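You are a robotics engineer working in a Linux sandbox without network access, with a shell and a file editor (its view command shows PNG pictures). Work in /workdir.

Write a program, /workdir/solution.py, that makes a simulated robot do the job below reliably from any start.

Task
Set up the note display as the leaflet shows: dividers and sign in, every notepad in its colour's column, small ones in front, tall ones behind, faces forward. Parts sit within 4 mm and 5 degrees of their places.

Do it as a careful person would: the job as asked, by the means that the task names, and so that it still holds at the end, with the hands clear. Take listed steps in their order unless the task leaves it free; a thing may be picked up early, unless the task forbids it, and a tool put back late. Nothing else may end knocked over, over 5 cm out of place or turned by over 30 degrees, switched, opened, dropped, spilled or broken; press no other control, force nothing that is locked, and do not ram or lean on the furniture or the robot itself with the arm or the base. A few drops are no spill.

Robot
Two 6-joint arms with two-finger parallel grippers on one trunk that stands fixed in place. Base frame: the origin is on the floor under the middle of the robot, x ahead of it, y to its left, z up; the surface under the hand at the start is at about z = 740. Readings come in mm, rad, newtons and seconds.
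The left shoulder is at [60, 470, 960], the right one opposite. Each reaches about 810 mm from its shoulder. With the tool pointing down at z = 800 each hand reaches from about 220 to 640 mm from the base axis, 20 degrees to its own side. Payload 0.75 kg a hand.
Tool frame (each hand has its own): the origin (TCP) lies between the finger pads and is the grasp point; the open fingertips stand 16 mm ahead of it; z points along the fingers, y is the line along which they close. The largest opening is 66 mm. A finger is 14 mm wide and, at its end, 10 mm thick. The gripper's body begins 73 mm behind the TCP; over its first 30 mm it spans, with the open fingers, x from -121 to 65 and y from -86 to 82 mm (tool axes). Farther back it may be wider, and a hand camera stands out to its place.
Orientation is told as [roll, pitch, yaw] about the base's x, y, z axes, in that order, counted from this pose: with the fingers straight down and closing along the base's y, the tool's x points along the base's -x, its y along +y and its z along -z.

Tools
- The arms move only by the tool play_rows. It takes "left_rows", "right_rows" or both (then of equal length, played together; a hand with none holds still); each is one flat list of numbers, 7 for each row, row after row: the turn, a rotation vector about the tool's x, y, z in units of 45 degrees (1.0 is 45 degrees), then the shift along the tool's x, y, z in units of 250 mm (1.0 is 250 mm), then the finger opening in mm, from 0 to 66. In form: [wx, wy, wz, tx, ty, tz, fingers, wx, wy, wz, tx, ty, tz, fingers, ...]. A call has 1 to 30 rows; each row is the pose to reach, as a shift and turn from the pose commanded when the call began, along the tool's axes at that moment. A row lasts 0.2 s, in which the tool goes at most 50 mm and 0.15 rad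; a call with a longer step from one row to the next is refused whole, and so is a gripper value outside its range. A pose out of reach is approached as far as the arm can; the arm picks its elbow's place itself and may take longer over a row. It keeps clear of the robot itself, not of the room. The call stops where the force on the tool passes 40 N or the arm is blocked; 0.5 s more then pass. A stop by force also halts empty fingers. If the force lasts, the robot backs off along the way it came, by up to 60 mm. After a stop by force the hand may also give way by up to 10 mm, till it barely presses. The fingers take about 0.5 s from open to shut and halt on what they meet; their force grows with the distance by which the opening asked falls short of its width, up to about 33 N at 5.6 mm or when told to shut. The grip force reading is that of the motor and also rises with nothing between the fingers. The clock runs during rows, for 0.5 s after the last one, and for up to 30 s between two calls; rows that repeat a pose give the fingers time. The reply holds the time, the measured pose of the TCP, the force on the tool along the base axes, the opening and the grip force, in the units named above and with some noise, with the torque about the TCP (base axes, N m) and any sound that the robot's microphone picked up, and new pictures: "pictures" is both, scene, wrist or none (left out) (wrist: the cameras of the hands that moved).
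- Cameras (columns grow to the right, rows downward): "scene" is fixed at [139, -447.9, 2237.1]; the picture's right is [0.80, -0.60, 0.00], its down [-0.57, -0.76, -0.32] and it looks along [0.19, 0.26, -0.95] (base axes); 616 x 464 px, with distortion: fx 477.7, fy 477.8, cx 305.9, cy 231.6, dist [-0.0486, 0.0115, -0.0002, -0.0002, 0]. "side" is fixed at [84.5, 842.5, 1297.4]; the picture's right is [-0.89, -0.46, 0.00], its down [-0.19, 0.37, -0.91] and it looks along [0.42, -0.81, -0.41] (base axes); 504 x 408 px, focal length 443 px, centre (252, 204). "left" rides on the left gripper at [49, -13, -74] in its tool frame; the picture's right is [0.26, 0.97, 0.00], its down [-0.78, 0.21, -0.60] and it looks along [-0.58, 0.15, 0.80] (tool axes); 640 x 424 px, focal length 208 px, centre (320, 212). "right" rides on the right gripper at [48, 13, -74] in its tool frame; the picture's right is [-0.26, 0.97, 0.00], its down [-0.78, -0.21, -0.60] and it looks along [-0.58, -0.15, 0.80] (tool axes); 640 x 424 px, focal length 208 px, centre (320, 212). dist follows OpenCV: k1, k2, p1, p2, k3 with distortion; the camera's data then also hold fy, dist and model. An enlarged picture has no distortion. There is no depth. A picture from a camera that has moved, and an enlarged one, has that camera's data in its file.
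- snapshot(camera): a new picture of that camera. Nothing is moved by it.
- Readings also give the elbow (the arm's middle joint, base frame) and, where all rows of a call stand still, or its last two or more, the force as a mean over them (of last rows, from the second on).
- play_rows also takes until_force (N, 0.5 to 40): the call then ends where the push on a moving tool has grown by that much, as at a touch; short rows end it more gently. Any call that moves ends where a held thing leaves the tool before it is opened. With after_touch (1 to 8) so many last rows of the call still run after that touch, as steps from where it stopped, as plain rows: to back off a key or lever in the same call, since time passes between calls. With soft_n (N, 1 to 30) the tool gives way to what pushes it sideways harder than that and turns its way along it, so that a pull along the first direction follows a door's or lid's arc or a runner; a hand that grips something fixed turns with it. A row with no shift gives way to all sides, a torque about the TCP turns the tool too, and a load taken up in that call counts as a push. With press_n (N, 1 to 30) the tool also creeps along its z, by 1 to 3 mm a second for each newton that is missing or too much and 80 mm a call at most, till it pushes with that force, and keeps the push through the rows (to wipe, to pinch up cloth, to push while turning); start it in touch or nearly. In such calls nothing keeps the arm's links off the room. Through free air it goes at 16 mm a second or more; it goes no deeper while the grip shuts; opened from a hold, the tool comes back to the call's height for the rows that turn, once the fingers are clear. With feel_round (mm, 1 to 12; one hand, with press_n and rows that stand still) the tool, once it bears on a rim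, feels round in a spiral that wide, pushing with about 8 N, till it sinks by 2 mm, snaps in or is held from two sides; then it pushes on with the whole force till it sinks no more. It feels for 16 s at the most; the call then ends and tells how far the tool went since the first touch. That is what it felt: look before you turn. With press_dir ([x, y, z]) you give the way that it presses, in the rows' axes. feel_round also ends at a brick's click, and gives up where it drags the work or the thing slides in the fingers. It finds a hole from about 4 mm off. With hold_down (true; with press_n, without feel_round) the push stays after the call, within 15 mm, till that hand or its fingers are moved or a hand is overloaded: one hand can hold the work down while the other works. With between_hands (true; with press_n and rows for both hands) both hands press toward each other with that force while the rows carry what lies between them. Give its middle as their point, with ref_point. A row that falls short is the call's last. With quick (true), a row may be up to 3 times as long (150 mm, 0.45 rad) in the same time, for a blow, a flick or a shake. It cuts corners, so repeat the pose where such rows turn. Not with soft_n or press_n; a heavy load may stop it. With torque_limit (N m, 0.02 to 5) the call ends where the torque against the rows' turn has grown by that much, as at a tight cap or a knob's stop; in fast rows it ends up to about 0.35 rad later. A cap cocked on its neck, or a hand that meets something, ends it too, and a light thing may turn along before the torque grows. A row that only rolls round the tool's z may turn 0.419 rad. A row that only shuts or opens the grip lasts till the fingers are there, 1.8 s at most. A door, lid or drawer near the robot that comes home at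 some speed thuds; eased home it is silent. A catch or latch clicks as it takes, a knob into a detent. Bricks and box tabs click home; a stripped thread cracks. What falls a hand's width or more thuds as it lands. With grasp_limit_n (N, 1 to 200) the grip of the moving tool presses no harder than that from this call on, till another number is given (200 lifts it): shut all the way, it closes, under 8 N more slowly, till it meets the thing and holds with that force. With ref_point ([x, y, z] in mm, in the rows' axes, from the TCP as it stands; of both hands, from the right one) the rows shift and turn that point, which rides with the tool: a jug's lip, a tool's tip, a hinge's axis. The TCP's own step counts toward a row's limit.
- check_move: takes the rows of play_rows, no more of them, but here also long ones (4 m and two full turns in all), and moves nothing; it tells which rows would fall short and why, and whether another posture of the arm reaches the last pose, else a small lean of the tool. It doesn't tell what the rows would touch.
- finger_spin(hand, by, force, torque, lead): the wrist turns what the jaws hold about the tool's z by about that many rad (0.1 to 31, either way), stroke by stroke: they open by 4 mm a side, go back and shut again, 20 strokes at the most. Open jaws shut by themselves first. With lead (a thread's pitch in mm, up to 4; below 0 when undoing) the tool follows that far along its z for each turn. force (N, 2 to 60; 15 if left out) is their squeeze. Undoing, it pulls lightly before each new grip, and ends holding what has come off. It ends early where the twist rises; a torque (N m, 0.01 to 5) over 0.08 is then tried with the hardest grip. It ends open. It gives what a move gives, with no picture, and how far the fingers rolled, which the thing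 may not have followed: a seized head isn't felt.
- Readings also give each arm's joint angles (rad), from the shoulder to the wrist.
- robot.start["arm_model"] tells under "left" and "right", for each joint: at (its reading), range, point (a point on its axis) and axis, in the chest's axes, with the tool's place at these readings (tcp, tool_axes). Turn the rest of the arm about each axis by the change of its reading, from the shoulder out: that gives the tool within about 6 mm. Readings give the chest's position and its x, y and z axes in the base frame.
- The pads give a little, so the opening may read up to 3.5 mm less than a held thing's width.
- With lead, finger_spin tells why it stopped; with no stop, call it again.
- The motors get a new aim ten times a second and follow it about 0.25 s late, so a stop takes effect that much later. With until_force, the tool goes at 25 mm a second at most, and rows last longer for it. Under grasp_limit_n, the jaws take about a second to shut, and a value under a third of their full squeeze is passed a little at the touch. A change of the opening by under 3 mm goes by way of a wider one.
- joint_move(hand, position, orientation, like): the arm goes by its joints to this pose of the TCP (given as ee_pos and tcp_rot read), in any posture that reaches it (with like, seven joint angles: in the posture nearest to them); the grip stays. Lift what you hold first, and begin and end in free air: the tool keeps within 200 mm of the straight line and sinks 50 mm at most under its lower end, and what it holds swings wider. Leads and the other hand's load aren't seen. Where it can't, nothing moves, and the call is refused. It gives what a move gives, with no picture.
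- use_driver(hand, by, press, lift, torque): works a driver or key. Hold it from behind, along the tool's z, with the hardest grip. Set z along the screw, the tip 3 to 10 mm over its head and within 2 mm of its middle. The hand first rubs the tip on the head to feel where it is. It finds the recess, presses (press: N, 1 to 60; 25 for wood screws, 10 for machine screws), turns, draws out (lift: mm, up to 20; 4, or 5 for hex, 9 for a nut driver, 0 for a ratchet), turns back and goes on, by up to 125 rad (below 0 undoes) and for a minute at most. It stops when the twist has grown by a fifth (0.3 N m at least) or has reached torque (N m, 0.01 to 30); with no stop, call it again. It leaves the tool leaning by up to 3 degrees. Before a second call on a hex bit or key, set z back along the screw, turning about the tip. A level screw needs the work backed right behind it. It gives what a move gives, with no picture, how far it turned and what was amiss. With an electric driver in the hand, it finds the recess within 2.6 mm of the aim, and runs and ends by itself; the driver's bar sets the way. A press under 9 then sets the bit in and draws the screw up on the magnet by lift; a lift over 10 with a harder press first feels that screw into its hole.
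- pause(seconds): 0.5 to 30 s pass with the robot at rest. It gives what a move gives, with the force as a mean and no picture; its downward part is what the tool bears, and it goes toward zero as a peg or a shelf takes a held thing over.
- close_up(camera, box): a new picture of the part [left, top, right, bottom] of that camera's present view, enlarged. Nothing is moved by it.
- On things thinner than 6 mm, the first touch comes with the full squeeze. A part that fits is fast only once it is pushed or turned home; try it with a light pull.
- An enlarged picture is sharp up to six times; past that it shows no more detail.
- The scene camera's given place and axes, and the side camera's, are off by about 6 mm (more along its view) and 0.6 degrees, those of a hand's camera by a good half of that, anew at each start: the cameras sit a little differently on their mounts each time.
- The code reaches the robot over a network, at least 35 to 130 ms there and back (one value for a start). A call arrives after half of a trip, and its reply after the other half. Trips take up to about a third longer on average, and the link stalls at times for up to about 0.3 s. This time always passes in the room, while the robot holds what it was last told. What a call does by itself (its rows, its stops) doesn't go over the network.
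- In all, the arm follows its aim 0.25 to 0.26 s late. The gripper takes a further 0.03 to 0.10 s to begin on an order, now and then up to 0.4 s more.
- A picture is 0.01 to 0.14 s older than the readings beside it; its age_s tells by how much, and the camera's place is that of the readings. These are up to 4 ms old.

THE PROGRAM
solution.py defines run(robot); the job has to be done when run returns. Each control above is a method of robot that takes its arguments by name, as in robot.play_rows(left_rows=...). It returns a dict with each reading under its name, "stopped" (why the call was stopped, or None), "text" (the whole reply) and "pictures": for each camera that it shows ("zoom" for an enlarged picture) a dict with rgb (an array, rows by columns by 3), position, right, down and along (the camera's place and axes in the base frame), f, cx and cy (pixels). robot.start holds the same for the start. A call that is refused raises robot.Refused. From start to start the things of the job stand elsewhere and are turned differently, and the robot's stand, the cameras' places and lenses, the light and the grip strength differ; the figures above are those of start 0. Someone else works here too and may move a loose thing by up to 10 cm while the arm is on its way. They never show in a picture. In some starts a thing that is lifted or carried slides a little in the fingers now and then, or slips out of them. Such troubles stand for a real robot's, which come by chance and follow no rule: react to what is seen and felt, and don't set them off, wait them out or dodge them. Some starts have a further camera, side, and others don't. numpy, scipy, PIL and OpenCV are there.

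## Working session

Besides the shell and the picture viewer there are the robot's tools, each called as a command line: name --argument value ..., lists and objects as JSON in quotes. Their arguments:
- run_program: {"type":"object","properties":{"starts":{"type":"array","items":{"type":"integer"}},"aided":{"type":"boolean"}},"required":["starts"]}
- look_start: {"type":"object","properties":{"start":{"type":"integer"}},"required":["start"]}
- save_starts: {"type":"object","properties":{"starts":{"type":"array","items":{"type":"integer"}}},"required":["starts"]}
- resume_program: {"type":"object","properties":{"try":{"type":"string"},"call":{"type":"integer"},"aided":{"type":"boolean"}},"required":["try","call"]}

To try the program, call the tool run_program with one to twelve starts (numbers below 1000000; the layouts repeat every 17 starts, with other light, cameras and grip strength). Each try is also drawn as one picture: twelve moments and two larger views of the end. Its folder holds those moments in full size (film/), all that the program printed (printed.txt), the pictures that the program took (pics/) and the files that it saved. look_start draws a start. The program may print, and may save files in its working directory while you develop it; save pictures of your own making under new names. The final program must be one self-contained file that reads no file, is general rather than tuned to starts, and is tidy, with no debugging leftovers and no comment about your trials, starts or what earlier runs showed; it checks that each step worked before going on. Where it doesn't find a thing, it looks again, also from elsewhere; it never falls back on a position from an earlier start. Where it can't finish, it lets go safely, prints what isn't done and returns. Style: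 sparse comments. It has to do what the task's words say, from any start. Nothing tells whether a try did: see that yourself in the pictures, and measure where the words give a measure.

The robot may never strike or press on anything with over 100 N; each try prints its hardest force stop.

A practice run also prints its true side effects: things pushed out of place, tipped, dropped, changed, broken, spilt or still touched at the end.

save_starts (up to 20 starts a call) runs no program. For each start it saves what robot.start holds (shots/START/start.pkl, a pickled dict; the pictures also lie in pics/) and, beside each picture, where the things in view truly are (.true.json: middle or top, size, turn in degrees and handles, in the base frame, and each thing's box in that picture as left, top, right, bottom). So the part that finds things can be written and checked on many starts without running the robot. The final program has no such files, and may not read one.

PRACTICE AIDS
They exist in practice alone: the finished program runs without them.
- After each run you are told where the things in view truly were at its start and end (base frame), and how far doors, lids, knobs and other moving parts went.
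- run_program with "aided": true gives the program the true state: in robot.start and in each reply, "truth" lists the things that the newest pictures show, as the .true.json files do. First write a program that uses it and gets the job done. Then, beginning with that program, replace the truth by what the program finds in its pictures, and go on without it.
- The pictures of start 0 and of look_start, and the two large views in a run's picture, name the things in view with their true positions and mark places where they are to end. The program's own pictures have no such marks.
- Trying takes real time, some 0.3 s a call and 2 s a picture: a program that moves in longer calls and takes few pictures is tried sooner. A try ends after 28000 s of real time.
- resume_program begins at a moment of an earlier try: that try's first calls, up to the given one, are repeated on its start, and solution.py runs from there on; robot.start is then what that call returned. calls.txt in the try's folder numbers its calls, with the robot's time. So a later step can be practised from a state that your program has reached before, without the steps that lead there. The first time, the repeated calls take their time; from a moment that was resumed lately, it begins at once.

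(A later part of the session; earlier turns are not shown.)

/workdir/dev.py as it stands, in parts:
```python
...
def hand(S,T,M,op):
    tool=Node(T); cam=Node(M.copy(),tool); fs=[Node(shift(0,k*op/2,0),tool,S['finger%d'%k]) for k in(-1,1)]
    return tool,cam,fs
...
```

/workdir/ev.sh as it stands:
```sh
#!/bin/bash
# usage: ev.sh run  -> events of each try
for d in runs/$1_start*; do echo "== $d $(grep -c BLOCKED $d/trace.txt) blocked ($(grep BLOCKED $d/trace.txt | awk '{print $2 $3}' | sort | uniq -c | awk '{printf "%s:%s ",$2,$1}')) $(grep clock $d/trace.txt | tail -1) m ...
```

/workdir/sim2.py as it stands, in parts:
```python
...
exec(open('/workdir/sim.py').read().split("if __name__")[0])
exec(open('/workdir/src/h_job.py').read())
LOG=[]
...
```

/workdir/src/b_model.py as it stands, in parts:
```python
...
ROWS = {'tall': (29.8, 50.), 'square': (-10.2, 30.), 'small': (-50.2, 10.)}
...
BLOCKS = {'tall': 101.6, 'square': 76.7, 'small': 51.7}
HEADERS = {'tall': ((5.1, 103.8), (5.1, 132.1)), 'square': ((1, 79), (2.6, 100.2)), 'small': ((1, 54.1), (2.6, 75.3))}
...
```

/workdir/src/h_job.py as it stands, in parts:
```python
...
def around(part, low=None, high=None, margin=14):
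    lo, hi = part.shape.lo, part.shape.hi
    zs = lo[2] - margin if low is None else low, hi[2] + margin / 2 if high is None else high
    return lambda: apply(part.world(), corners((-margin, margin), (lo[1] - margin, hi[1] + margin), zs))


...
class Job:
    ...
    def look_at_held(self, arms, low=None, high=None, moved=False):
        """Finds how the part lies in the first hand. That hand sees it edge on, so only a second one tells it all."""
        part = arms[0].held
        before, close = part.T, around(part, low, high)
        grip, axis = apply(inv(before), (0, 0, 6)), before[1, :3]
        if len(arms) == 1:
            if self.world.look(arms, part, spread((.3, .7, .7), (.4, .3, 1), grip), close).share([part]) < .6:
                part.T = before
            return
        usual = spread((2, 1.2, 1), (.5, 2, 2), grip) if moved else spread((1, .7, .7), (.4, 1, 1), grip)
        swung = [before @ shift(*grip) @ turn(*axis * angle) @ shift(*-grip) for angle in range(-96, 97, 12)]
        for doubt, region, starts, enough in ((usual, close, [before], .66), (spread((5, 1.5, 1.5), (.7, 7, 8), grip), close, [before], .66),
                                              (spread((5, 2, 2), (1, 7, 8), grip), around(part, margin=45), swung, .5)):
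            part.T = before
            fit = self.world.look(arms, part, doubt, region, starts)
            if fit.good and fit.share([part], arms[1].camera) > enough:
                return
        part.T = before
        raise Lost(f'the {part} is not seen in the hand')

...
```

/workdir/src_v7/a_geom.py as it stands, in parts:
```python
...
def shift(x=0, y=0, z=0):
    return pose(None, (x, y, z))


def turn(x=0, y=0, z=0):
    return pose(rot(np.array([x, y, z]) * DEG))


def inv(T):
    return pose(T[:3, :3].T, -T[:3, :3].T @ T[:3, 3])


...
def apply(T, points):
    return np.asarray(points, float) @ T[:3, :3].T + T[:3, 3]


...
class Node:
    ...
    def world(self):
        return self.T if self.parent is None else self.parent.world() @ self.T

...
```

```bash
cd /workdir && python3 - <<'E'
def sub(f, a, b, n=1):
    s=open(f).read(); assert s.count(a)>=1, (f,a); open(f,'w').write(s.replace(a,b) if n==0 else s.replace(a,b,n))
f='src/h_job.py'
sub(f,"""        part = arms[0].held
        before, close = part.T, around(part, low, high)
""","""        part = arms[0].held
        x, y, z = apply(inv(part.T), (0, 0, 16))
        if part.kind in ROWS and z < BLOCKS[part.kind] - 3 and arms[0].opening < 2:
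            part.T = part.T @ shift(x - HEADERS[part.kind][0][0], 0, z - BLOCKS[part.kind] - 12)
        before, close = part.T, around(part, low, high)
""")
sub(f,"""        swung = [before @ shift(*grip) @ turn(*axis * angle) @ shift(*-grip) for angle in range(-96, 97, 12)]
""","""        swung = [before @ shift(*grip) @ turn(*axis * angle) @ shift(*-grip) for angle in range(-96, 97, 12)]
        swung += [T @ shift(0, *-way * part.world()[2, 1:3]) for T in swung[7:10] for way in (15, 30)]
""")
sub(f,"""Finds how the part lies in the first hand. That hand sees it edge on, so only a second one tells it all.""","""Finds how the part lies in the first hand. That hand sees it edge on, so only a second one tells it all.""")
E
./build.sh src/g_plan.py src/h_job.py; python3 chk.py; rm -rf runs/038_start*/keep runs/038_start*/pics
```

```text
unused globals {'pad_shape', 'fetch', 'run', 'T00', 'true_of'}
unused methods {'__str__', 'persistent_load', 'persistent_id', '__getattr__'}
unread attrs {'source'}
```

run_program --starts '[42,43,44,45,46,47,48,49]'

```text
start 42: the program ran to its end; ended at 1218 s after 1213 calls; force stops 0; side effects: none; picture: runs/039_start42/film.png
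truly, at the start (base frame, mm): small bagged notepad middle [350.0, 182.0, 784.0], turned -91.0 degrees; small bagged notepad middle [390.0, 181.0, 784.0], turned -91.0 degrees; square bagged notepad middle [430.0, 181.0, 796.0], turned -91.0 degrees; square bagged notepad middle [469.0, 180.0, 796.0], turned -91.0 degrees; tall bagged notepad middle [509.0, 180.0, 812.0], turned -91.0 degrees; tall bagged notepad middle [549.0, 180.0, 812.0], turned -91.0 degrees; small bagged notepad middle [405.0, -336.0, 784.0], turned -94.0 degrees; small bagged notepad middle [445.0, -339.0, 784.0], turned -94.0 degrees; square bagged notepad middle [485.0, -342.0, 796.0], turned -94.0 degrees; square bagged notepad middle [525.0, -344.0, 796.0], turned -94.0 degrees; tall bagged notepad middle [565.0, -347.0, 812.0], turned -94.0 degrees; tall bagged notepad middle [605.0, -350.0, 812.0], turned -94.0 degrees; display divider middle [522.0, -451.0, 805.0], turned -86.0 degrees; display divider middle [524.0, -481.0, 805.0], turned -86.0 degrees; display divider middle [526.0, -511.0, 805.0], turned -86.0 degrees; header sign middle [478.0, 323.0, 788.0], turned 4.0 degrees
truly, at the end (base frame, mm): small bagged notepad middle [475.0, -221.0, 788.0], turned -90.0 degrees; small bagged notepad middle [476.0, -47.0, 788.0], turned -90.0 degrees; square bagged notepad middle [516.0, -134.0, 820.0], turned -90.0 degrees; square bagged notepad middle [514.0, 43.0, 820.0], turned -90.0 degrees; tall bagged notepad middle [556.0, -44.0, 856.0], turned -90.0 degrees; tall bagged notepad middle [555.0, -222.0, 856.0], turned -91.0 degrees; small bagged notepad middle [476.0, 43.0, 788.0], turned -90.0 degrees; small bagged notepad middle [475.0, -134.0, 788.0], turned -90.0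 degrees; square bagged notepad middle [516.0, -221.0, 820.0], turned -90.0 degrees; square bagged notepad middle [516.0, -46.0, 820.0], turned -90.0 degrees; tall bagged notepad middle [554.0, -133.0, 856.0], turned -90.0 degrees; tall bagged notepad middle [554.0, 42.0, 856.0], turned -90.0 degrees; display divider middle [525.0, -2.0, 809.0], turned -90.0 degrees; display divider middle [524.0, -90.0, 809.0], turned -90.0 degrees; display divider middle [523.0, -178.0, 809.0], turned -90.0 degrees; header sign middle [602.0, -91.0, 937.0], turned -90.0 degrees

start 43: the program ran to its end; ended at 1169 s after 1192 calls; force stops 0; side effects: none; picture: runs/039_start43/film.png
truly, at the start (base frame, mm): small bagged notepad middle [343.0, 175.0, 784.0], turned -88.0 degrees; small bagged notepad middle [383.0, 176.0, 784.0], turned -88.0 degrees; square bagged notepad middle [423.0, 178.0, 796.0], turned -88.0 degrees; square bagged notepad middle [463.0, 179.0, 796.0], turned -88.0 degrees; tall bagged notepad middle [502.0, 181.0, 812.0], turned -88.0 degrees; tall bagged notepad middle [542.0, 182.0, 812.0], turned -88.0 degrees; small bagged notepad middle [388.0, -347.0, 784.0], turned -88.0 degrees; small bagged notepad middle [428.0, -346.0, 784.0], turned -88.0 degrees; square bagged notepad middle [468.0, -344.0, 796.0], turned -88.0 degrees; square bagged notepad middle [508.0, -342.0, 796.0], turned -88.0 degrees; tall bagged notepad middle [548.0, -341.0, 812.0], turned -88.0 degrees; tall bagged notepad middle [588.0, -339.0, 812.0], turned -88.0 degrees; display divider middle [556.0, -446.0, 805.0], turned -78.0 degrees; display divider middle [562.0, -475.0, 805.0], turned -78.0 degrees; display divider middle [568.0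, -504.0, 805.0], turned -78.0 degrees; header sign middle [465.0, 317.0, 788.0], turned 10.0 degrees
truly, at the end (base frame, mm): small bagged notepad middle [476.0, -221.0, 788.0], turned -90.0 degrees; small bagged notepad middle [476.0, -48.0, 788.0], turned -90.0 degrees; square bagged notepad middle [516.0, -133.0, 820.0], turned -90.0 degrees; square bagged notepad middle [516.0, 42.0, 820.0], turned -90.0 degrees; tall bagged notepad middle [556.0, -47.0, 856.0], turned -90.0 degrees; tall bagged notepad middle [555.0, -220.0, 856.0], turned -90.0 degrees; small bagged notepad middle [475.0, 43.0, 788.0], turned -90.0 degrees; small bagged notepad middle [476.0, -134.0, 788.0], turned -90.0 degrees; square bagged notepad middle [516.0, -222.0, 820.0], turned -90.0 degrees; square bagged notepad middle [516.0, -46.0, 820.0], turned -90.0 degrees; tall bagged notepad middle [554.0, -134.0, 856.0], turned -90.0 degrees; tall bagged notepad middle [554.0, 42.0, 856.0], turned -90.0 degrees; display divider middle [525.0, -2.0, 809.0], turned -90.0 degrees; display divider middle [524.0, -90.0, 809.0], turned -90.0 degrees; display divider middle [524.0, -178.0, 809.0], turned -90.0 degrees; header sign middle [603.0, -91.0, 937.0], turned -90.0 degrees

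start 44: the program ran to its end; ended at 1117 s after 1146 calls; force stops 0; side effects: none; picture: runs/039_start44/film.png
truly, at the start (base frame, mm): small bagged notepad middle [316.0, 106.0, 784.0], turned -90.0 degrees; small bagged notepad middle [356.0, 106.0, 784.0], turned -90.0 degrees; square bagged notepad middle [396.0, 106.0, 796.0], turned -90.0 degrees; square bagged notepad middle [436.0, 107.0, 796.0], turned -90.0 degrees; tall bagged notepad middle [476.0, 107.0, 812.0], turned -90.0 degrees; tall bagged notepad middle [516.0, 107.0, 812.0], turned -90.0 degrees; small bagged notepad middle [318.0, -391.0, 784.0], turned -95.0 degrees; small bagged notepad middle [358.0, -394.0, 784.0], turned -95.0 degrees; square bagged notepad middle [398.0, -397.0, 796.0], turned -95.0 degrees; square bagged notepad middle [438.0, -401.0, 796.0], turned -95.0 degrees; tall bagged notepad middle [478.0, -404.0, 812.0], turned -95.0 degrees; tall bagged notepad middle [518.0, -407.0, 812.0], turned -95.0 degrees; display divider middle [354.0, -514.0, 805.0], turned -88.0 degrees; display divider middle [355.0, -544.0, 805.0], turned -88.0 degrees; display divider middle [356.0, -574.0, 805.0], turned -88.0 degrees; header sign middle [435.0, 268.0, 788.0], turned -4.0 degrees
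truly, at the end (base frame, mm): small bagged notepad middle [425.0, -272.0, 788.0], turned -91.0 degrees; small bagged notepad middle [426.0, -94.0, 788.0], turned -90.0 degrees; square bagged notepad middle [466.0, -185.0, 820.0], turned -90.0 degrees; square bagged notepad middle [465.0, -7.0, 820.0], turned -90.0 degrees; tall bagged notepad middle [506.0, -95.0, 856.0], turned -90.0 degrees; tall bagged notepad middle [506.0, -273.0, 856.0], turned -90.0 degrees; small bagged notepad middle [426.0, -9.0, 788.0], turned -90.0 degrees; small bagged notepad middle [426.0, -183.0, 788.0], turned -90.0 degrees; square bagged notepad middle [466.0, -271.0, 820.0], turned -90.0 degrees; square bagged notepad middle [465.0, -95.0, 820.0], turned -90.0 degrees; tall bagged notepad middle [504.0, -184.0, 856.0], turned -90.0 degrees; tall bagged notepad middle [504.0, -8.0, 856.0], turned -90.0 degrees; display divider middle [475.0, -52.0, 809.0], turned -90.0 degrees; display divider middle [475.0, -140.0, 809.0], turned -90.0 degrees; display divider middle [474.0, -228.0, 809.0], turned -90.0 degrees; header sign middle [552.0, -140.0, 937.0], turned -90.0 degrees

start 45: the program ran to its end; ended at 1218 s after 1205 calls; force stops 0; side effects: none; picture: runs/039_start45/film.png
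truly, at the start (base frame, mm): small bagged notepad middle [362.0, 154.0, 784.0], turned -86.0 degrees; small bagged notepad middle [401.0, 156.0, 784.0], turned -86.0 degrees; square bagged notepad middle [441.0, 159.0, 796.0], turned -86.0 degrees; square bagged notepad middle [481.0, 161.0, 796.0], turned -86.0 degrees; tall bagged notepad middle [521.0, 164.0, 812.0], turned -86.0 degrees; tall bagged notepad middle [561.0, 166.0, 812.0], turned -86.0 degrees; small bagged notepad middle [403.0, -347.0, 784.0], turned -87.0 degrees; small bagged notepad middle [443.0, -345.0, 784.0], turned -87.0 degrees; square bagged notepad middle [483.0, -343.0, 796.0], turned -87.0 degrees; square bagged notepad middle [522.0, -341.0, 796.0], turned -87.0 degrees; tall bagged notepad middle [562.0, -339.0, 812.0], turned -87.0 degrees; tall bagged notepad middle [602.0, -337.0, 812.0], turned -87.0 degrees; display divider middle [435.0, -479.0, 805.0], turned -127.0 degrees; display divider middle [416.0, -502.0, 805.0], turned -127.0 degrees; display divider middle [398.0, -526.0, 805.0], turned -127.0 degrees; header sign middle [499.0, 274.0, 788.0], turned 2.0 degrees
truly, at the end (base frame, mm): small bagged notepad middle [474.0, -223.0, 788.0], turned -90.0 degrees; small bagged notepad middle [476.0, -48.0, 788.0], turned -90.0 degrees; square bagged notepad middle [516.0, -133.0, 820.0], turned -90.0 degrees; square bagged notepad middle [515.0, 43.0, 820.0], turned -90.0 degrees; tall bagged notepad middle [555.0, -46.0, 856.0], turned -90.0 degrees; tall bagged notepad middle [555.0, -223.0, 856.0], turned -90.0 degrees; small bagged notepad middle [474.0, 42.0, 788.0], turned -90.0 degrees; small bagged notepad middle [476.0, -135.0, 788.0], turned -90.0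 degrees; square bagged notepad middle [516.0, -221.0, 820.0], turned -90.0 degrees; square bagged notepad middle [516.0, -46.0, 820.0], turned -90.0 degrees; tall bagged notepad middle [554.0, -134.0, 856.0], turned -90.0 degrees; tall bagged notepad middle [554.0, 42.0, 856.0], turned -90.0 degrees; display divider middle [525.0, -2.0, 809.0], turned -90.0 degrees; display divider middle [525.0, -90.0, 809.0], turned -90.0 degrees; display divider middle [523.0, -178.0, 809.0], turned -90.0 degrees; header sign middle [602.0, -91.0, 937.0], turned -90.0 degrees

start 46: the program ran to its end; ended at 1147 s after 1120 calls; force stops 0; side effects: none; picture: runs/039_start46/film.png
truly, at the start (base frame, mm): small bagged notepad middle [340.0, 117.0, 784.0], turned -91.0 degrees; small bagged notepad middle [380.0, 116.0, 784.0], turned -91.0 degrees; square bagged notepad middle [420.0, 115.0, 796.0], turned -91.0 degrees; square bagged notepad middle [460.0, 115.0, 796.0], turned -91.0 degrees; tall bagged notepad middle [500.0, 114.0, 812.0], turned -91.0 degrees; tall bagged notepad middle [540.0, 113.0, 812.0], turned -91.0 degrees; small bagged notepad middle [421.0, -397.0, 784.0], turned -89.0 degrees; small bagged notepad middle [461.0, -397.0, 784.0], turned -89.0 degrees; square bagged notepad middle [501.0, -396.0, 796.0], turned -89.0 degrees; square bagged notepad middle [541.0, -395.0, 796.0], turned -89.0 degrees; tall bagged notepad middle [581.0, -394.0, 812.0], turned -89.0 degrees; tall bagged notepad middle [621.0, -393.0, 812.0], turned -89.0 degrees; display divider middle [394.0, -492.0, 805.0], turned -94.0 degrees; display divider middle [392.0, -522.0, 805.0], turned -94.0 degrees; display divider middle [390.0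, -552.0, 805.0], turned -94.0 degrees; header sign middle [404.0, 251.0, 788.0], turned 0.0 degrees
truly, at the end (base frame, mm): small bagged notepad middle [426.0, -271.0, 788.0], turned -90.0 degrees; small bagged notepad middle [426.0, -98.0, 788.0], turned -90.0 degrees; square bagged notepad middle [466.0, -183.0, 820.0], turned -90.0 degrees; square bagged notepad middle [466.0, -8.0, 820.0], turned -90.0 degrees; tall bagged notepad middle [505.0, -96.0, 856.0], turned -90.0 degrees; tall bagged notepad middle [505.0, -272.0, 856.0], turned -90.0 degrees; small bagged notepad middle [426.0, -7.0, 788.0], turned -90.0 degrees; small bagged notepad middle [426.0, -184.0, 788.0], turned -90.0 degrees; square bagged notepad middle [465.0, -271.0, 820.0], turned -90.0 degrees; square bagged notepad middle [466.0, -96.0, 820.0], turned -90.0 degrees; tall bagged notepad middle [504.0, -185.0, 856.0], turned -90.0 degrees; tall bagged notepad middle [504.0, -7.0, 856.0], turned -90.0 degrees; display divider middle [474.0, -52.0, 809.0], turned -90.0 degrees; display divider middle [475.0, -140.0, 809.0], turned -90.0 degrees; display divider middle [475.0, -228.0, 809.0], turned -90.0 degrees; header sign middle [552.0, -139.0, 937.0], turned -90.0 degrees

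start 47: the program ran to its end; ended at 1085 s after 1113 calls; force stops 0; side effects: none; picture: runs/039_start47/film.png
truly, at the start (base frame, mm): small bagged notepad middle [313.0, 121.0, 784.0], turned -93.0 degrees; small bagged notepad middle [353.0, 119.0, 784.0], turned -93.0 degrees; square bagged notepad middle [393.0, 117.0, 796.0], turned -93.0 degrees; square bagged notepad middle [433.0, 115.0, 796.0], turned -93.0 degrees; tall bagged notepad middle [473.0, 113.0, 812.0], turned -93.0 degrees; tall bagged notepad middle [513.0, 111.0, 812.0], turned -93.0 degrees; small bagged notepad middle [348.0, -392.0, 784.0], turned -93.0 degrees; small bagged notepad middle [388.0, -394.0, 784.0], turned -93.0 degrees; square bagged notepad middle [428.0, -396.0, 796.0], turned -93.0 degrees; square bagged notepad middle [468.0, -398.0, 796.0], turned -93.0 degrees; tall bagged notepad middle [508.0, -401.0, 812.0], turned -93.0 degrees; tall bagged notepad middle [548.0, -403.0, 812.0], turned -93.0 degrees; display divider middle [487.0, -497.0, 805.0], turned -87.0 degrees; display divider middle [489.0, -527.0, 805.0], turned -87.0 degrees; display divider middle [490.0, -557.0, 805.0], turned -87.0 degrees; header sign middle [487.0, 251.0, 788.0], turned 11.0 degrees
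truly, at the end (base frame, mm): small bagged notepad middle [425.0, -272.0, 788.0], turned -91.0 degrees; small bagged notepad middle [426.0, -97.0, 788.0], turned -90.0 degrees; square bagged notepad middle [466.0, -185.0, 820.0], turned -90.0 degrees; square bagged notepad middle [465.0, -9.0, 820.0], turned -90.0 degrees; tall bagged notepad middle [506.0, -96.0, 856.0], turned -91.0 degrees; tall bagged notepad middle [506.0, -273.0, 856.0], turned -90.0 degrees; small bagged notepad middle [426.0, -10.0, 788.0], turned -90.0 degrees; small bagged notepad middle [426.0, -184.0, 788.0], turned -90.0 degrees; square bagged notepad middle [465.0, -272.0, 820.0], turned -90.0 degrees; square bagged notepad middle [466.0, -96.0, 820.0], turned -90.0 degrees; tall bagged notepad middle [504.0, -184.0, 856.0], turned -90.0 degrees; tall bagged notepad middle [504.0, -8.0, 856.0], turned -90.0 degrees; display divider middle [474.0, -52.0, 809.0], turned -90.0 degrees; display divider middle [474.0, -140.0, 809.0], turned -90.0 degrees; display divider middle [475.0, -228.0, 809.0], turned -90.0 degrees; header sign middle [552.0, -139.0, 937.0], turned -90.0 degrees

start 48: the program ran to its end; ended at 1536 s after 1510 calls; force stops 0; side effects: note sign is still touched; picture: runs/039_start48/film.png
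truly, at the start (base frame, mm): small bagged notepad middle [412.0, 181.0, 784.0], turned -93.0 degrees; small bagged notepad middle [452.0, 179.0, 784.0], turned -93.0 degrees; square bagged notepad middle [492.0, 178.0, 796.0], turned -93.0 degrees; square bagged notepad middle [532.0, 176.0, 796.0], turned -93.0 degrees; tall bagged notepad middle [572.0, 174.0, 812.0], turned -93.0 degrees; tall bagged notepad middle [612.0, 172.0, 812.0], turned -93.0 degrees; small bagged notepad middle [368.0, -335.0, 784.0], turned -91.0 degrees; small bagged notepad middle [408.0, -336.0, 784.0], turned -91.0 degrees; square bagged notepad middle [448.0, -336.0, 796.0], turned -91.0 degrees; square bagged notepad middle [488.0, -337.0, 796.0], turned -91.0 degrees; tall bagged notepad middle [528.0, -338.0, 812.0], turned -91.0 degrees; tall bagged notepad middle [568.0, -338.0, 812.0], turned -91.0 degrees; display divider middle [534.0, -432.0, 805.0], turned -91.0 degrees; display divider middle [534.0, -462.0, 805.0], turned -91.0 degrees; display divider middle [533.0, -492.0, 805.0], turned -91.0 degrees; header sign middle [487.0, 278.0, 788.0], turned -1.0 degrees
truly, at the end (base frame, mm): small bagged notepad middle [474.0, -222.0, 788.0], turned -90.0 degrees; small bagged notepad middle [476.0, -48.0, 788.0], turned -90.0 degrees; square bagged notepad middle [516.0, -132.0, 820.0], turned -90.0 degrees; square bagged notepad middle [514.0, 42.0, 820.0], turned -90.0 degrees; tall bagged notepad middle [554.0, -46.0, 856.0], turned -90.0 degrees; tall bagged notepad middle [556.0, -222.0, 856.0], turned -90.0 degrees; small bagged notepad middle [476.0, 43.0, 788.0], turned -90.0 degrees; small bagged notepad middle [476.0, -134.0, 788.0], turned -90.0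 degrees; square bagged notepad middle [516.0, -220.0, 820.0], turned -90.0 degrees; square bagged notepad middle [516.0, -46.0, 820.0], turned -90.0 degrees; tall bagged notepad middle [554.0, -134.0, 856.0], turned -90.0 degrees; tall bagged notepad middle [554.0, 42.0, 856.0], turned -90.0 degrees; display divider middle [524.0, -2.0, 809.0], turned -90.0 degrees; display divider middle [524.0, -90.0, 809.0], turned -90.0 degrees; display divider middle [524.0, -178.0, 809.0], turned -90.0 degrees; header sign middle [268.0, -233.0, 996.0], turned -102.0 degrees
Stopped: the place is out of reach
Not done: the sign (the sign has slid in the fingers)

start 49: the program ran to its end; ended at 1331 s after 1288 calls; force stops 0; side effects: none; picture: runs/039_start49/film.png
truly, at the start (base frame, mm): small bagged notepad middle [356.0, 165.0, 784.0], turned -91.0 degrees; small bagged notepad middle [396.0, 164.0, 784.0], turned -91.0 degrees; square bagged notepad middle [436.0, 163.0, 796.0], turned -91.0 degrees; square bagged notepad middle [476.0, 162.0, 796.0], turned -91.0 degrees; tall bagged notepad middle [516.0, 161.0, 812.0], turned -91.0 degrees; tall bagged notepad middle [556.0, 160.0, 812.0], turned -91.0 degrees; small bagged notepad middle [401.0, -357.0, 784.0], turned -88.0 degrees; small bagged notepad middle [441.0, -356.0, 784.0], turned -88.0 degrees; square bagged notepad middle [481.0, -355.0, 796.0], turned -88.0 degrees; square bagged notepad middle [521.0, -353.0, 796.0], turned -88.0 degrees; tall bagged notepad middle [561.0, -352.0, 812.0], turned -88.0 degrees; tall bagged notepad middle [601.0, -351.0, 812.0], turned -88.0 degrees; display divider middle [514.0, -454.0, 805.0], turned -78.0 degrees; display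 divider middle [520.0, -483.0, 805.0], turned -78.0 degrees; display divider middle [527.0, -512.0, 805.0], turned -78.0 degrees; header sign middle [534.0, 322.0, 788.0], turned 3.0 degrees
truly, at the end (base frame, mm): small bagged notepad middle [474.0, -222.0, 788.0], turned -90.0 degrees; small bagged notepad middle [476.0, -47.0, 788.0], turned -90.0 degrees; square bagged notepad middle [516.0, -134.0, 820.0], turned -90.0 degrees; square bagged notepad middle [516.0, 41.0, 820.0], turned -90.0 degrees; tall bagged notepad middle [556.0, -45.0, 856.0], turned -90.0 degrees; tall bagged notepad middle [556.0, -222.0, 856.0], turned -90.0 degrees; small bagged notepad middle [474.0, 43.0, 788.0], turned -90.0 degrees; small bagged notepad middle [476.0, -134.0, 788.0], turned -90.0 degrees; square bagged notepad middle [516.0, -223.0, 820.0], turned -90.0 degrees; square bagged notepad middle [516.0, -44.0, 820.0], turned -90.0 degrees; tall bagged notepad middle [554.0, -134.0, 856.0], turned -90.0 degrees; tall bagged notepad middle [554.0, 42.0, 856.0], turned -90.0 degrees; display divider middle [525.0, -2.0, 809.0], turned -90.0 degrees; display divider middle [524.0, -90.0, 809.0], turned -90.0 degrees; display divider middle [524.0, -178.0, 809.0], turned -90.0 degrees; header sign middle [601.0, -91.0, 938.0], turned -90.0 degrees
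```

```bash
cd /workdir; ./ev.sh 039 8 | cut -c1-140; cat runs/039_start*/printed.txt | cut -c1-150
```

```text
== runs/039_start42 4 blocked (divider1:1 sign1:2 square0:1 ) clock 1194.1 cpu 206.24 call 1202 min review  0.79 0.0 [
== runs/039_start43 2 blocked (small1:1 square0:1 ) clock 1144.4 cpu 187.46 call 1181 min review  0.77 0.0 [
== runs/039_start44 2 blocked (sign1:1 small1:1 ) clock 1093.2 cpu 182.21 call 1135 min review  0.8 0.0 [
== runs/039_start45 7 blocked (divider0:1 divider1:1 sign0:1 sign1:1 small0:1 small1:1 tall0:1 ) clock 1193.1 cpu 194.13 call 1194 min revie
== runs/039_start46 1 blocked (square1:1 ) clock 1122.8 cpu 183.5 call 1109 min review  0.8 0.0 [
== runs/039_start47 2 blocked (small1:2 ) clock 1060.9 cpu 180.12 call 1102 min review  0.81 0.0 [
== runs/039_start48 11 blocked (divider0:1 divider1:1 sign0:2 sign1:6 small1:1 ) clock 1117.4 cpu 193.8 call 1121 min review 
TROUBLE the blue tall has slid in the fingers [33.3 9.1 0.1 65.9] [421.3 -13.7 855.7] call 404
TROUBLE the green tall slipped in the fingers [0 65.9 0.4 1] [527.1 -342.7 757] call 485
TROUBLE the sign has slid in the fingers [33.1 2.9 0 65.6] [424.9 46.8 917.7] call 1150
TROUBLE the sign does not go in [0.1 66.4 32.8 3.5] [606.3 -95.9 906.7] call 1397
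TROUBLE the sign has slid in the fingers [0.2 66.4 32.8 3] [602.4 -91.6 943.5] call 1414
TROUBLE the sign has slid in the fingers [0.1 66.4 32.5 3] [600.1 -92.7 945.9] call 1431
TROUBLE the sign has slid in the fingers [0.1 66.4 33.3 3] [601.5 -90.8 946.2] call 1452
TROUBLE the sign has slid in the fingers [0 66.4 33.1 3] [602.9 -91.7 944.5] call 1473
== runs/039_start49 6 blocked (divider0:1 sign0:1 sign1:3 small1:1 ) clock 1305.8 cpu 211.81 call 1277 min review  0.78 0.0 [
TROUBLE the green square slipped in the fingers [0.1 1 0.1 7.8] [438.5 166.2 770.2] call 715
TROUBLE the pink square has slid in the fingers [0 66.1 32.9 0.3] [515.3 -219.6 856.4] call 814
TROUBLE the yellow small has slid in the fingers [31.3 0 0.1 65.9] [468.7 48.4 824.6] call 916
Stopped: the place is out of reach
Not done: the sign (the sign has slid in the fingers)
```

```bash
cd /workdir && ls && wc -l src/*.py && cat build.sh
```

```text
D.pkl
G.pkl
G2.pkl
__pycache__
arr.py
ba2.py
build.sh
chk.py
dev.py
dr.py
dr2.py
dv.sh
ev.sh
fm.sh
keep37
lo.py
mont.py
pics
pl.py
plt.py
rec006.pkl
rp.py
runs
shots
sim.py
sim2.py
sim3.py
solution.py
src
src_v1
src_v2
src_v3
src_v4
src_v5
src_v6
src_v7
start0
tf.sh
tr.sh
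v
vw.py
   178 src/a_geom.py
    79 src/b_model.py
    29 src/b_model_param.py
   131 src/c_search.py
   355 src/c_vision.py
   100 src/d_kin.py
   284 src/e_arm.py
   309 src/f_world.py
   314 src/g_plan.py
   432 src/h_job.py
    37 src/t_base.py
    64 src/t_drop.py
    47 src/t_drop2.py
    47 src/t_drop3.py
    25 src/t_exp.py
    46 src/t_exp2.py
    46 src/t_exp3.py
   205 src/t_scan.py
     6 src/t_short.py
    46 src/t_test1.py
    32 src/t_test2.py
    41 src/x_base.py
    84 src/y_dev.py
  2937 total
#!/bin/bash
# usage: build.sh file...   (dev build with traces)
cd /workdir; cat src/a_geom.py src/b_model.py src/c_vision.py src/c_search.py src/d_kin.py src/e_arm.py src/f_world.py "$@" src/y_dev.py > solution.py; python3 -m py_compile solution.py
```

```bash
cd /workdir && cat tf.sh tr.sh fm.sh ev.sh; ls runs/039_start48; wc runs/039_start48/trace.txt
```

```text
#!/bin/bash
# usage: tf.sh run start pattern [max lines] [width]  -> matching trace lines
grep -E "$3" runs/$1_start$2/trace.txt | sed 's/ notepad//; s/-0\.0\b/0/g; s/\b0\.0\b/0/g; s/\.0\b//g; s/\b0\./\./g; s/, / /g; s/[()]//g; s/'"'"'//g' | cut -c1-${5:-130} | head -${4:-40}
#!/bin/bash
# usage: tr.sh run start [tail lines]
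tail -n ${3:-30} runs/$1_start$2/trace.txt | sed 's/ flip False//g; s/ notepad//; s/-0\.0\b/0/g; s/\b0\.0\b/0/g; s/\.0\b//g; s/\b0\./\./g; s/, / /g; s/[()]//g; s/'"'"'//g' | cut -c1-${4:-170}
sed 's/ notepad//; s/-0\.0\b/0/g; s/\b0\.0\b/0/g; s/\.0\b//g; s/\b0\./\./g; s/, / /g; s/[()]//g; s/'"'"'//g' | cut -c1-${1:-150}
#!/bin/bash
# usage: ev.sh run  -> events of each try
for d in runs/$1_start*; do echo "== $d $(grep -c BLOCKED $d/trace.txt) blocked ($(grep BLOCKED $d/trace.txt | awk '{print $2 $3}' | sort | uniq -c | awk '{printf "%s:%s ",$2,$1}')) $(grep clock $d/trace.txt | tail -1) min review $(awk '/^CHECK/{c=1} c' $d/trace.txt | grep review | grep -oE ' 0\.[0-9]+ [0-9.]+ [[a]' | sort | head -1)"; grep -E '^(TROUBLE|FOUND|MISSED|STOPPED|rack)' $d/trace.txt | sed 's/ notepad//; s/-0\.0\b/0/g; s/\.0\b//g; s/, / /g; s/[()]//g' | cut -c1-130 | head -${2:-12}; done
calls.txt
film
film.png
moves.pkl
ov
pics
printed.txt
solution.py
states.pkl
trace.txt
 1261 15220 87313 runs/039_start48/trace.txt
```

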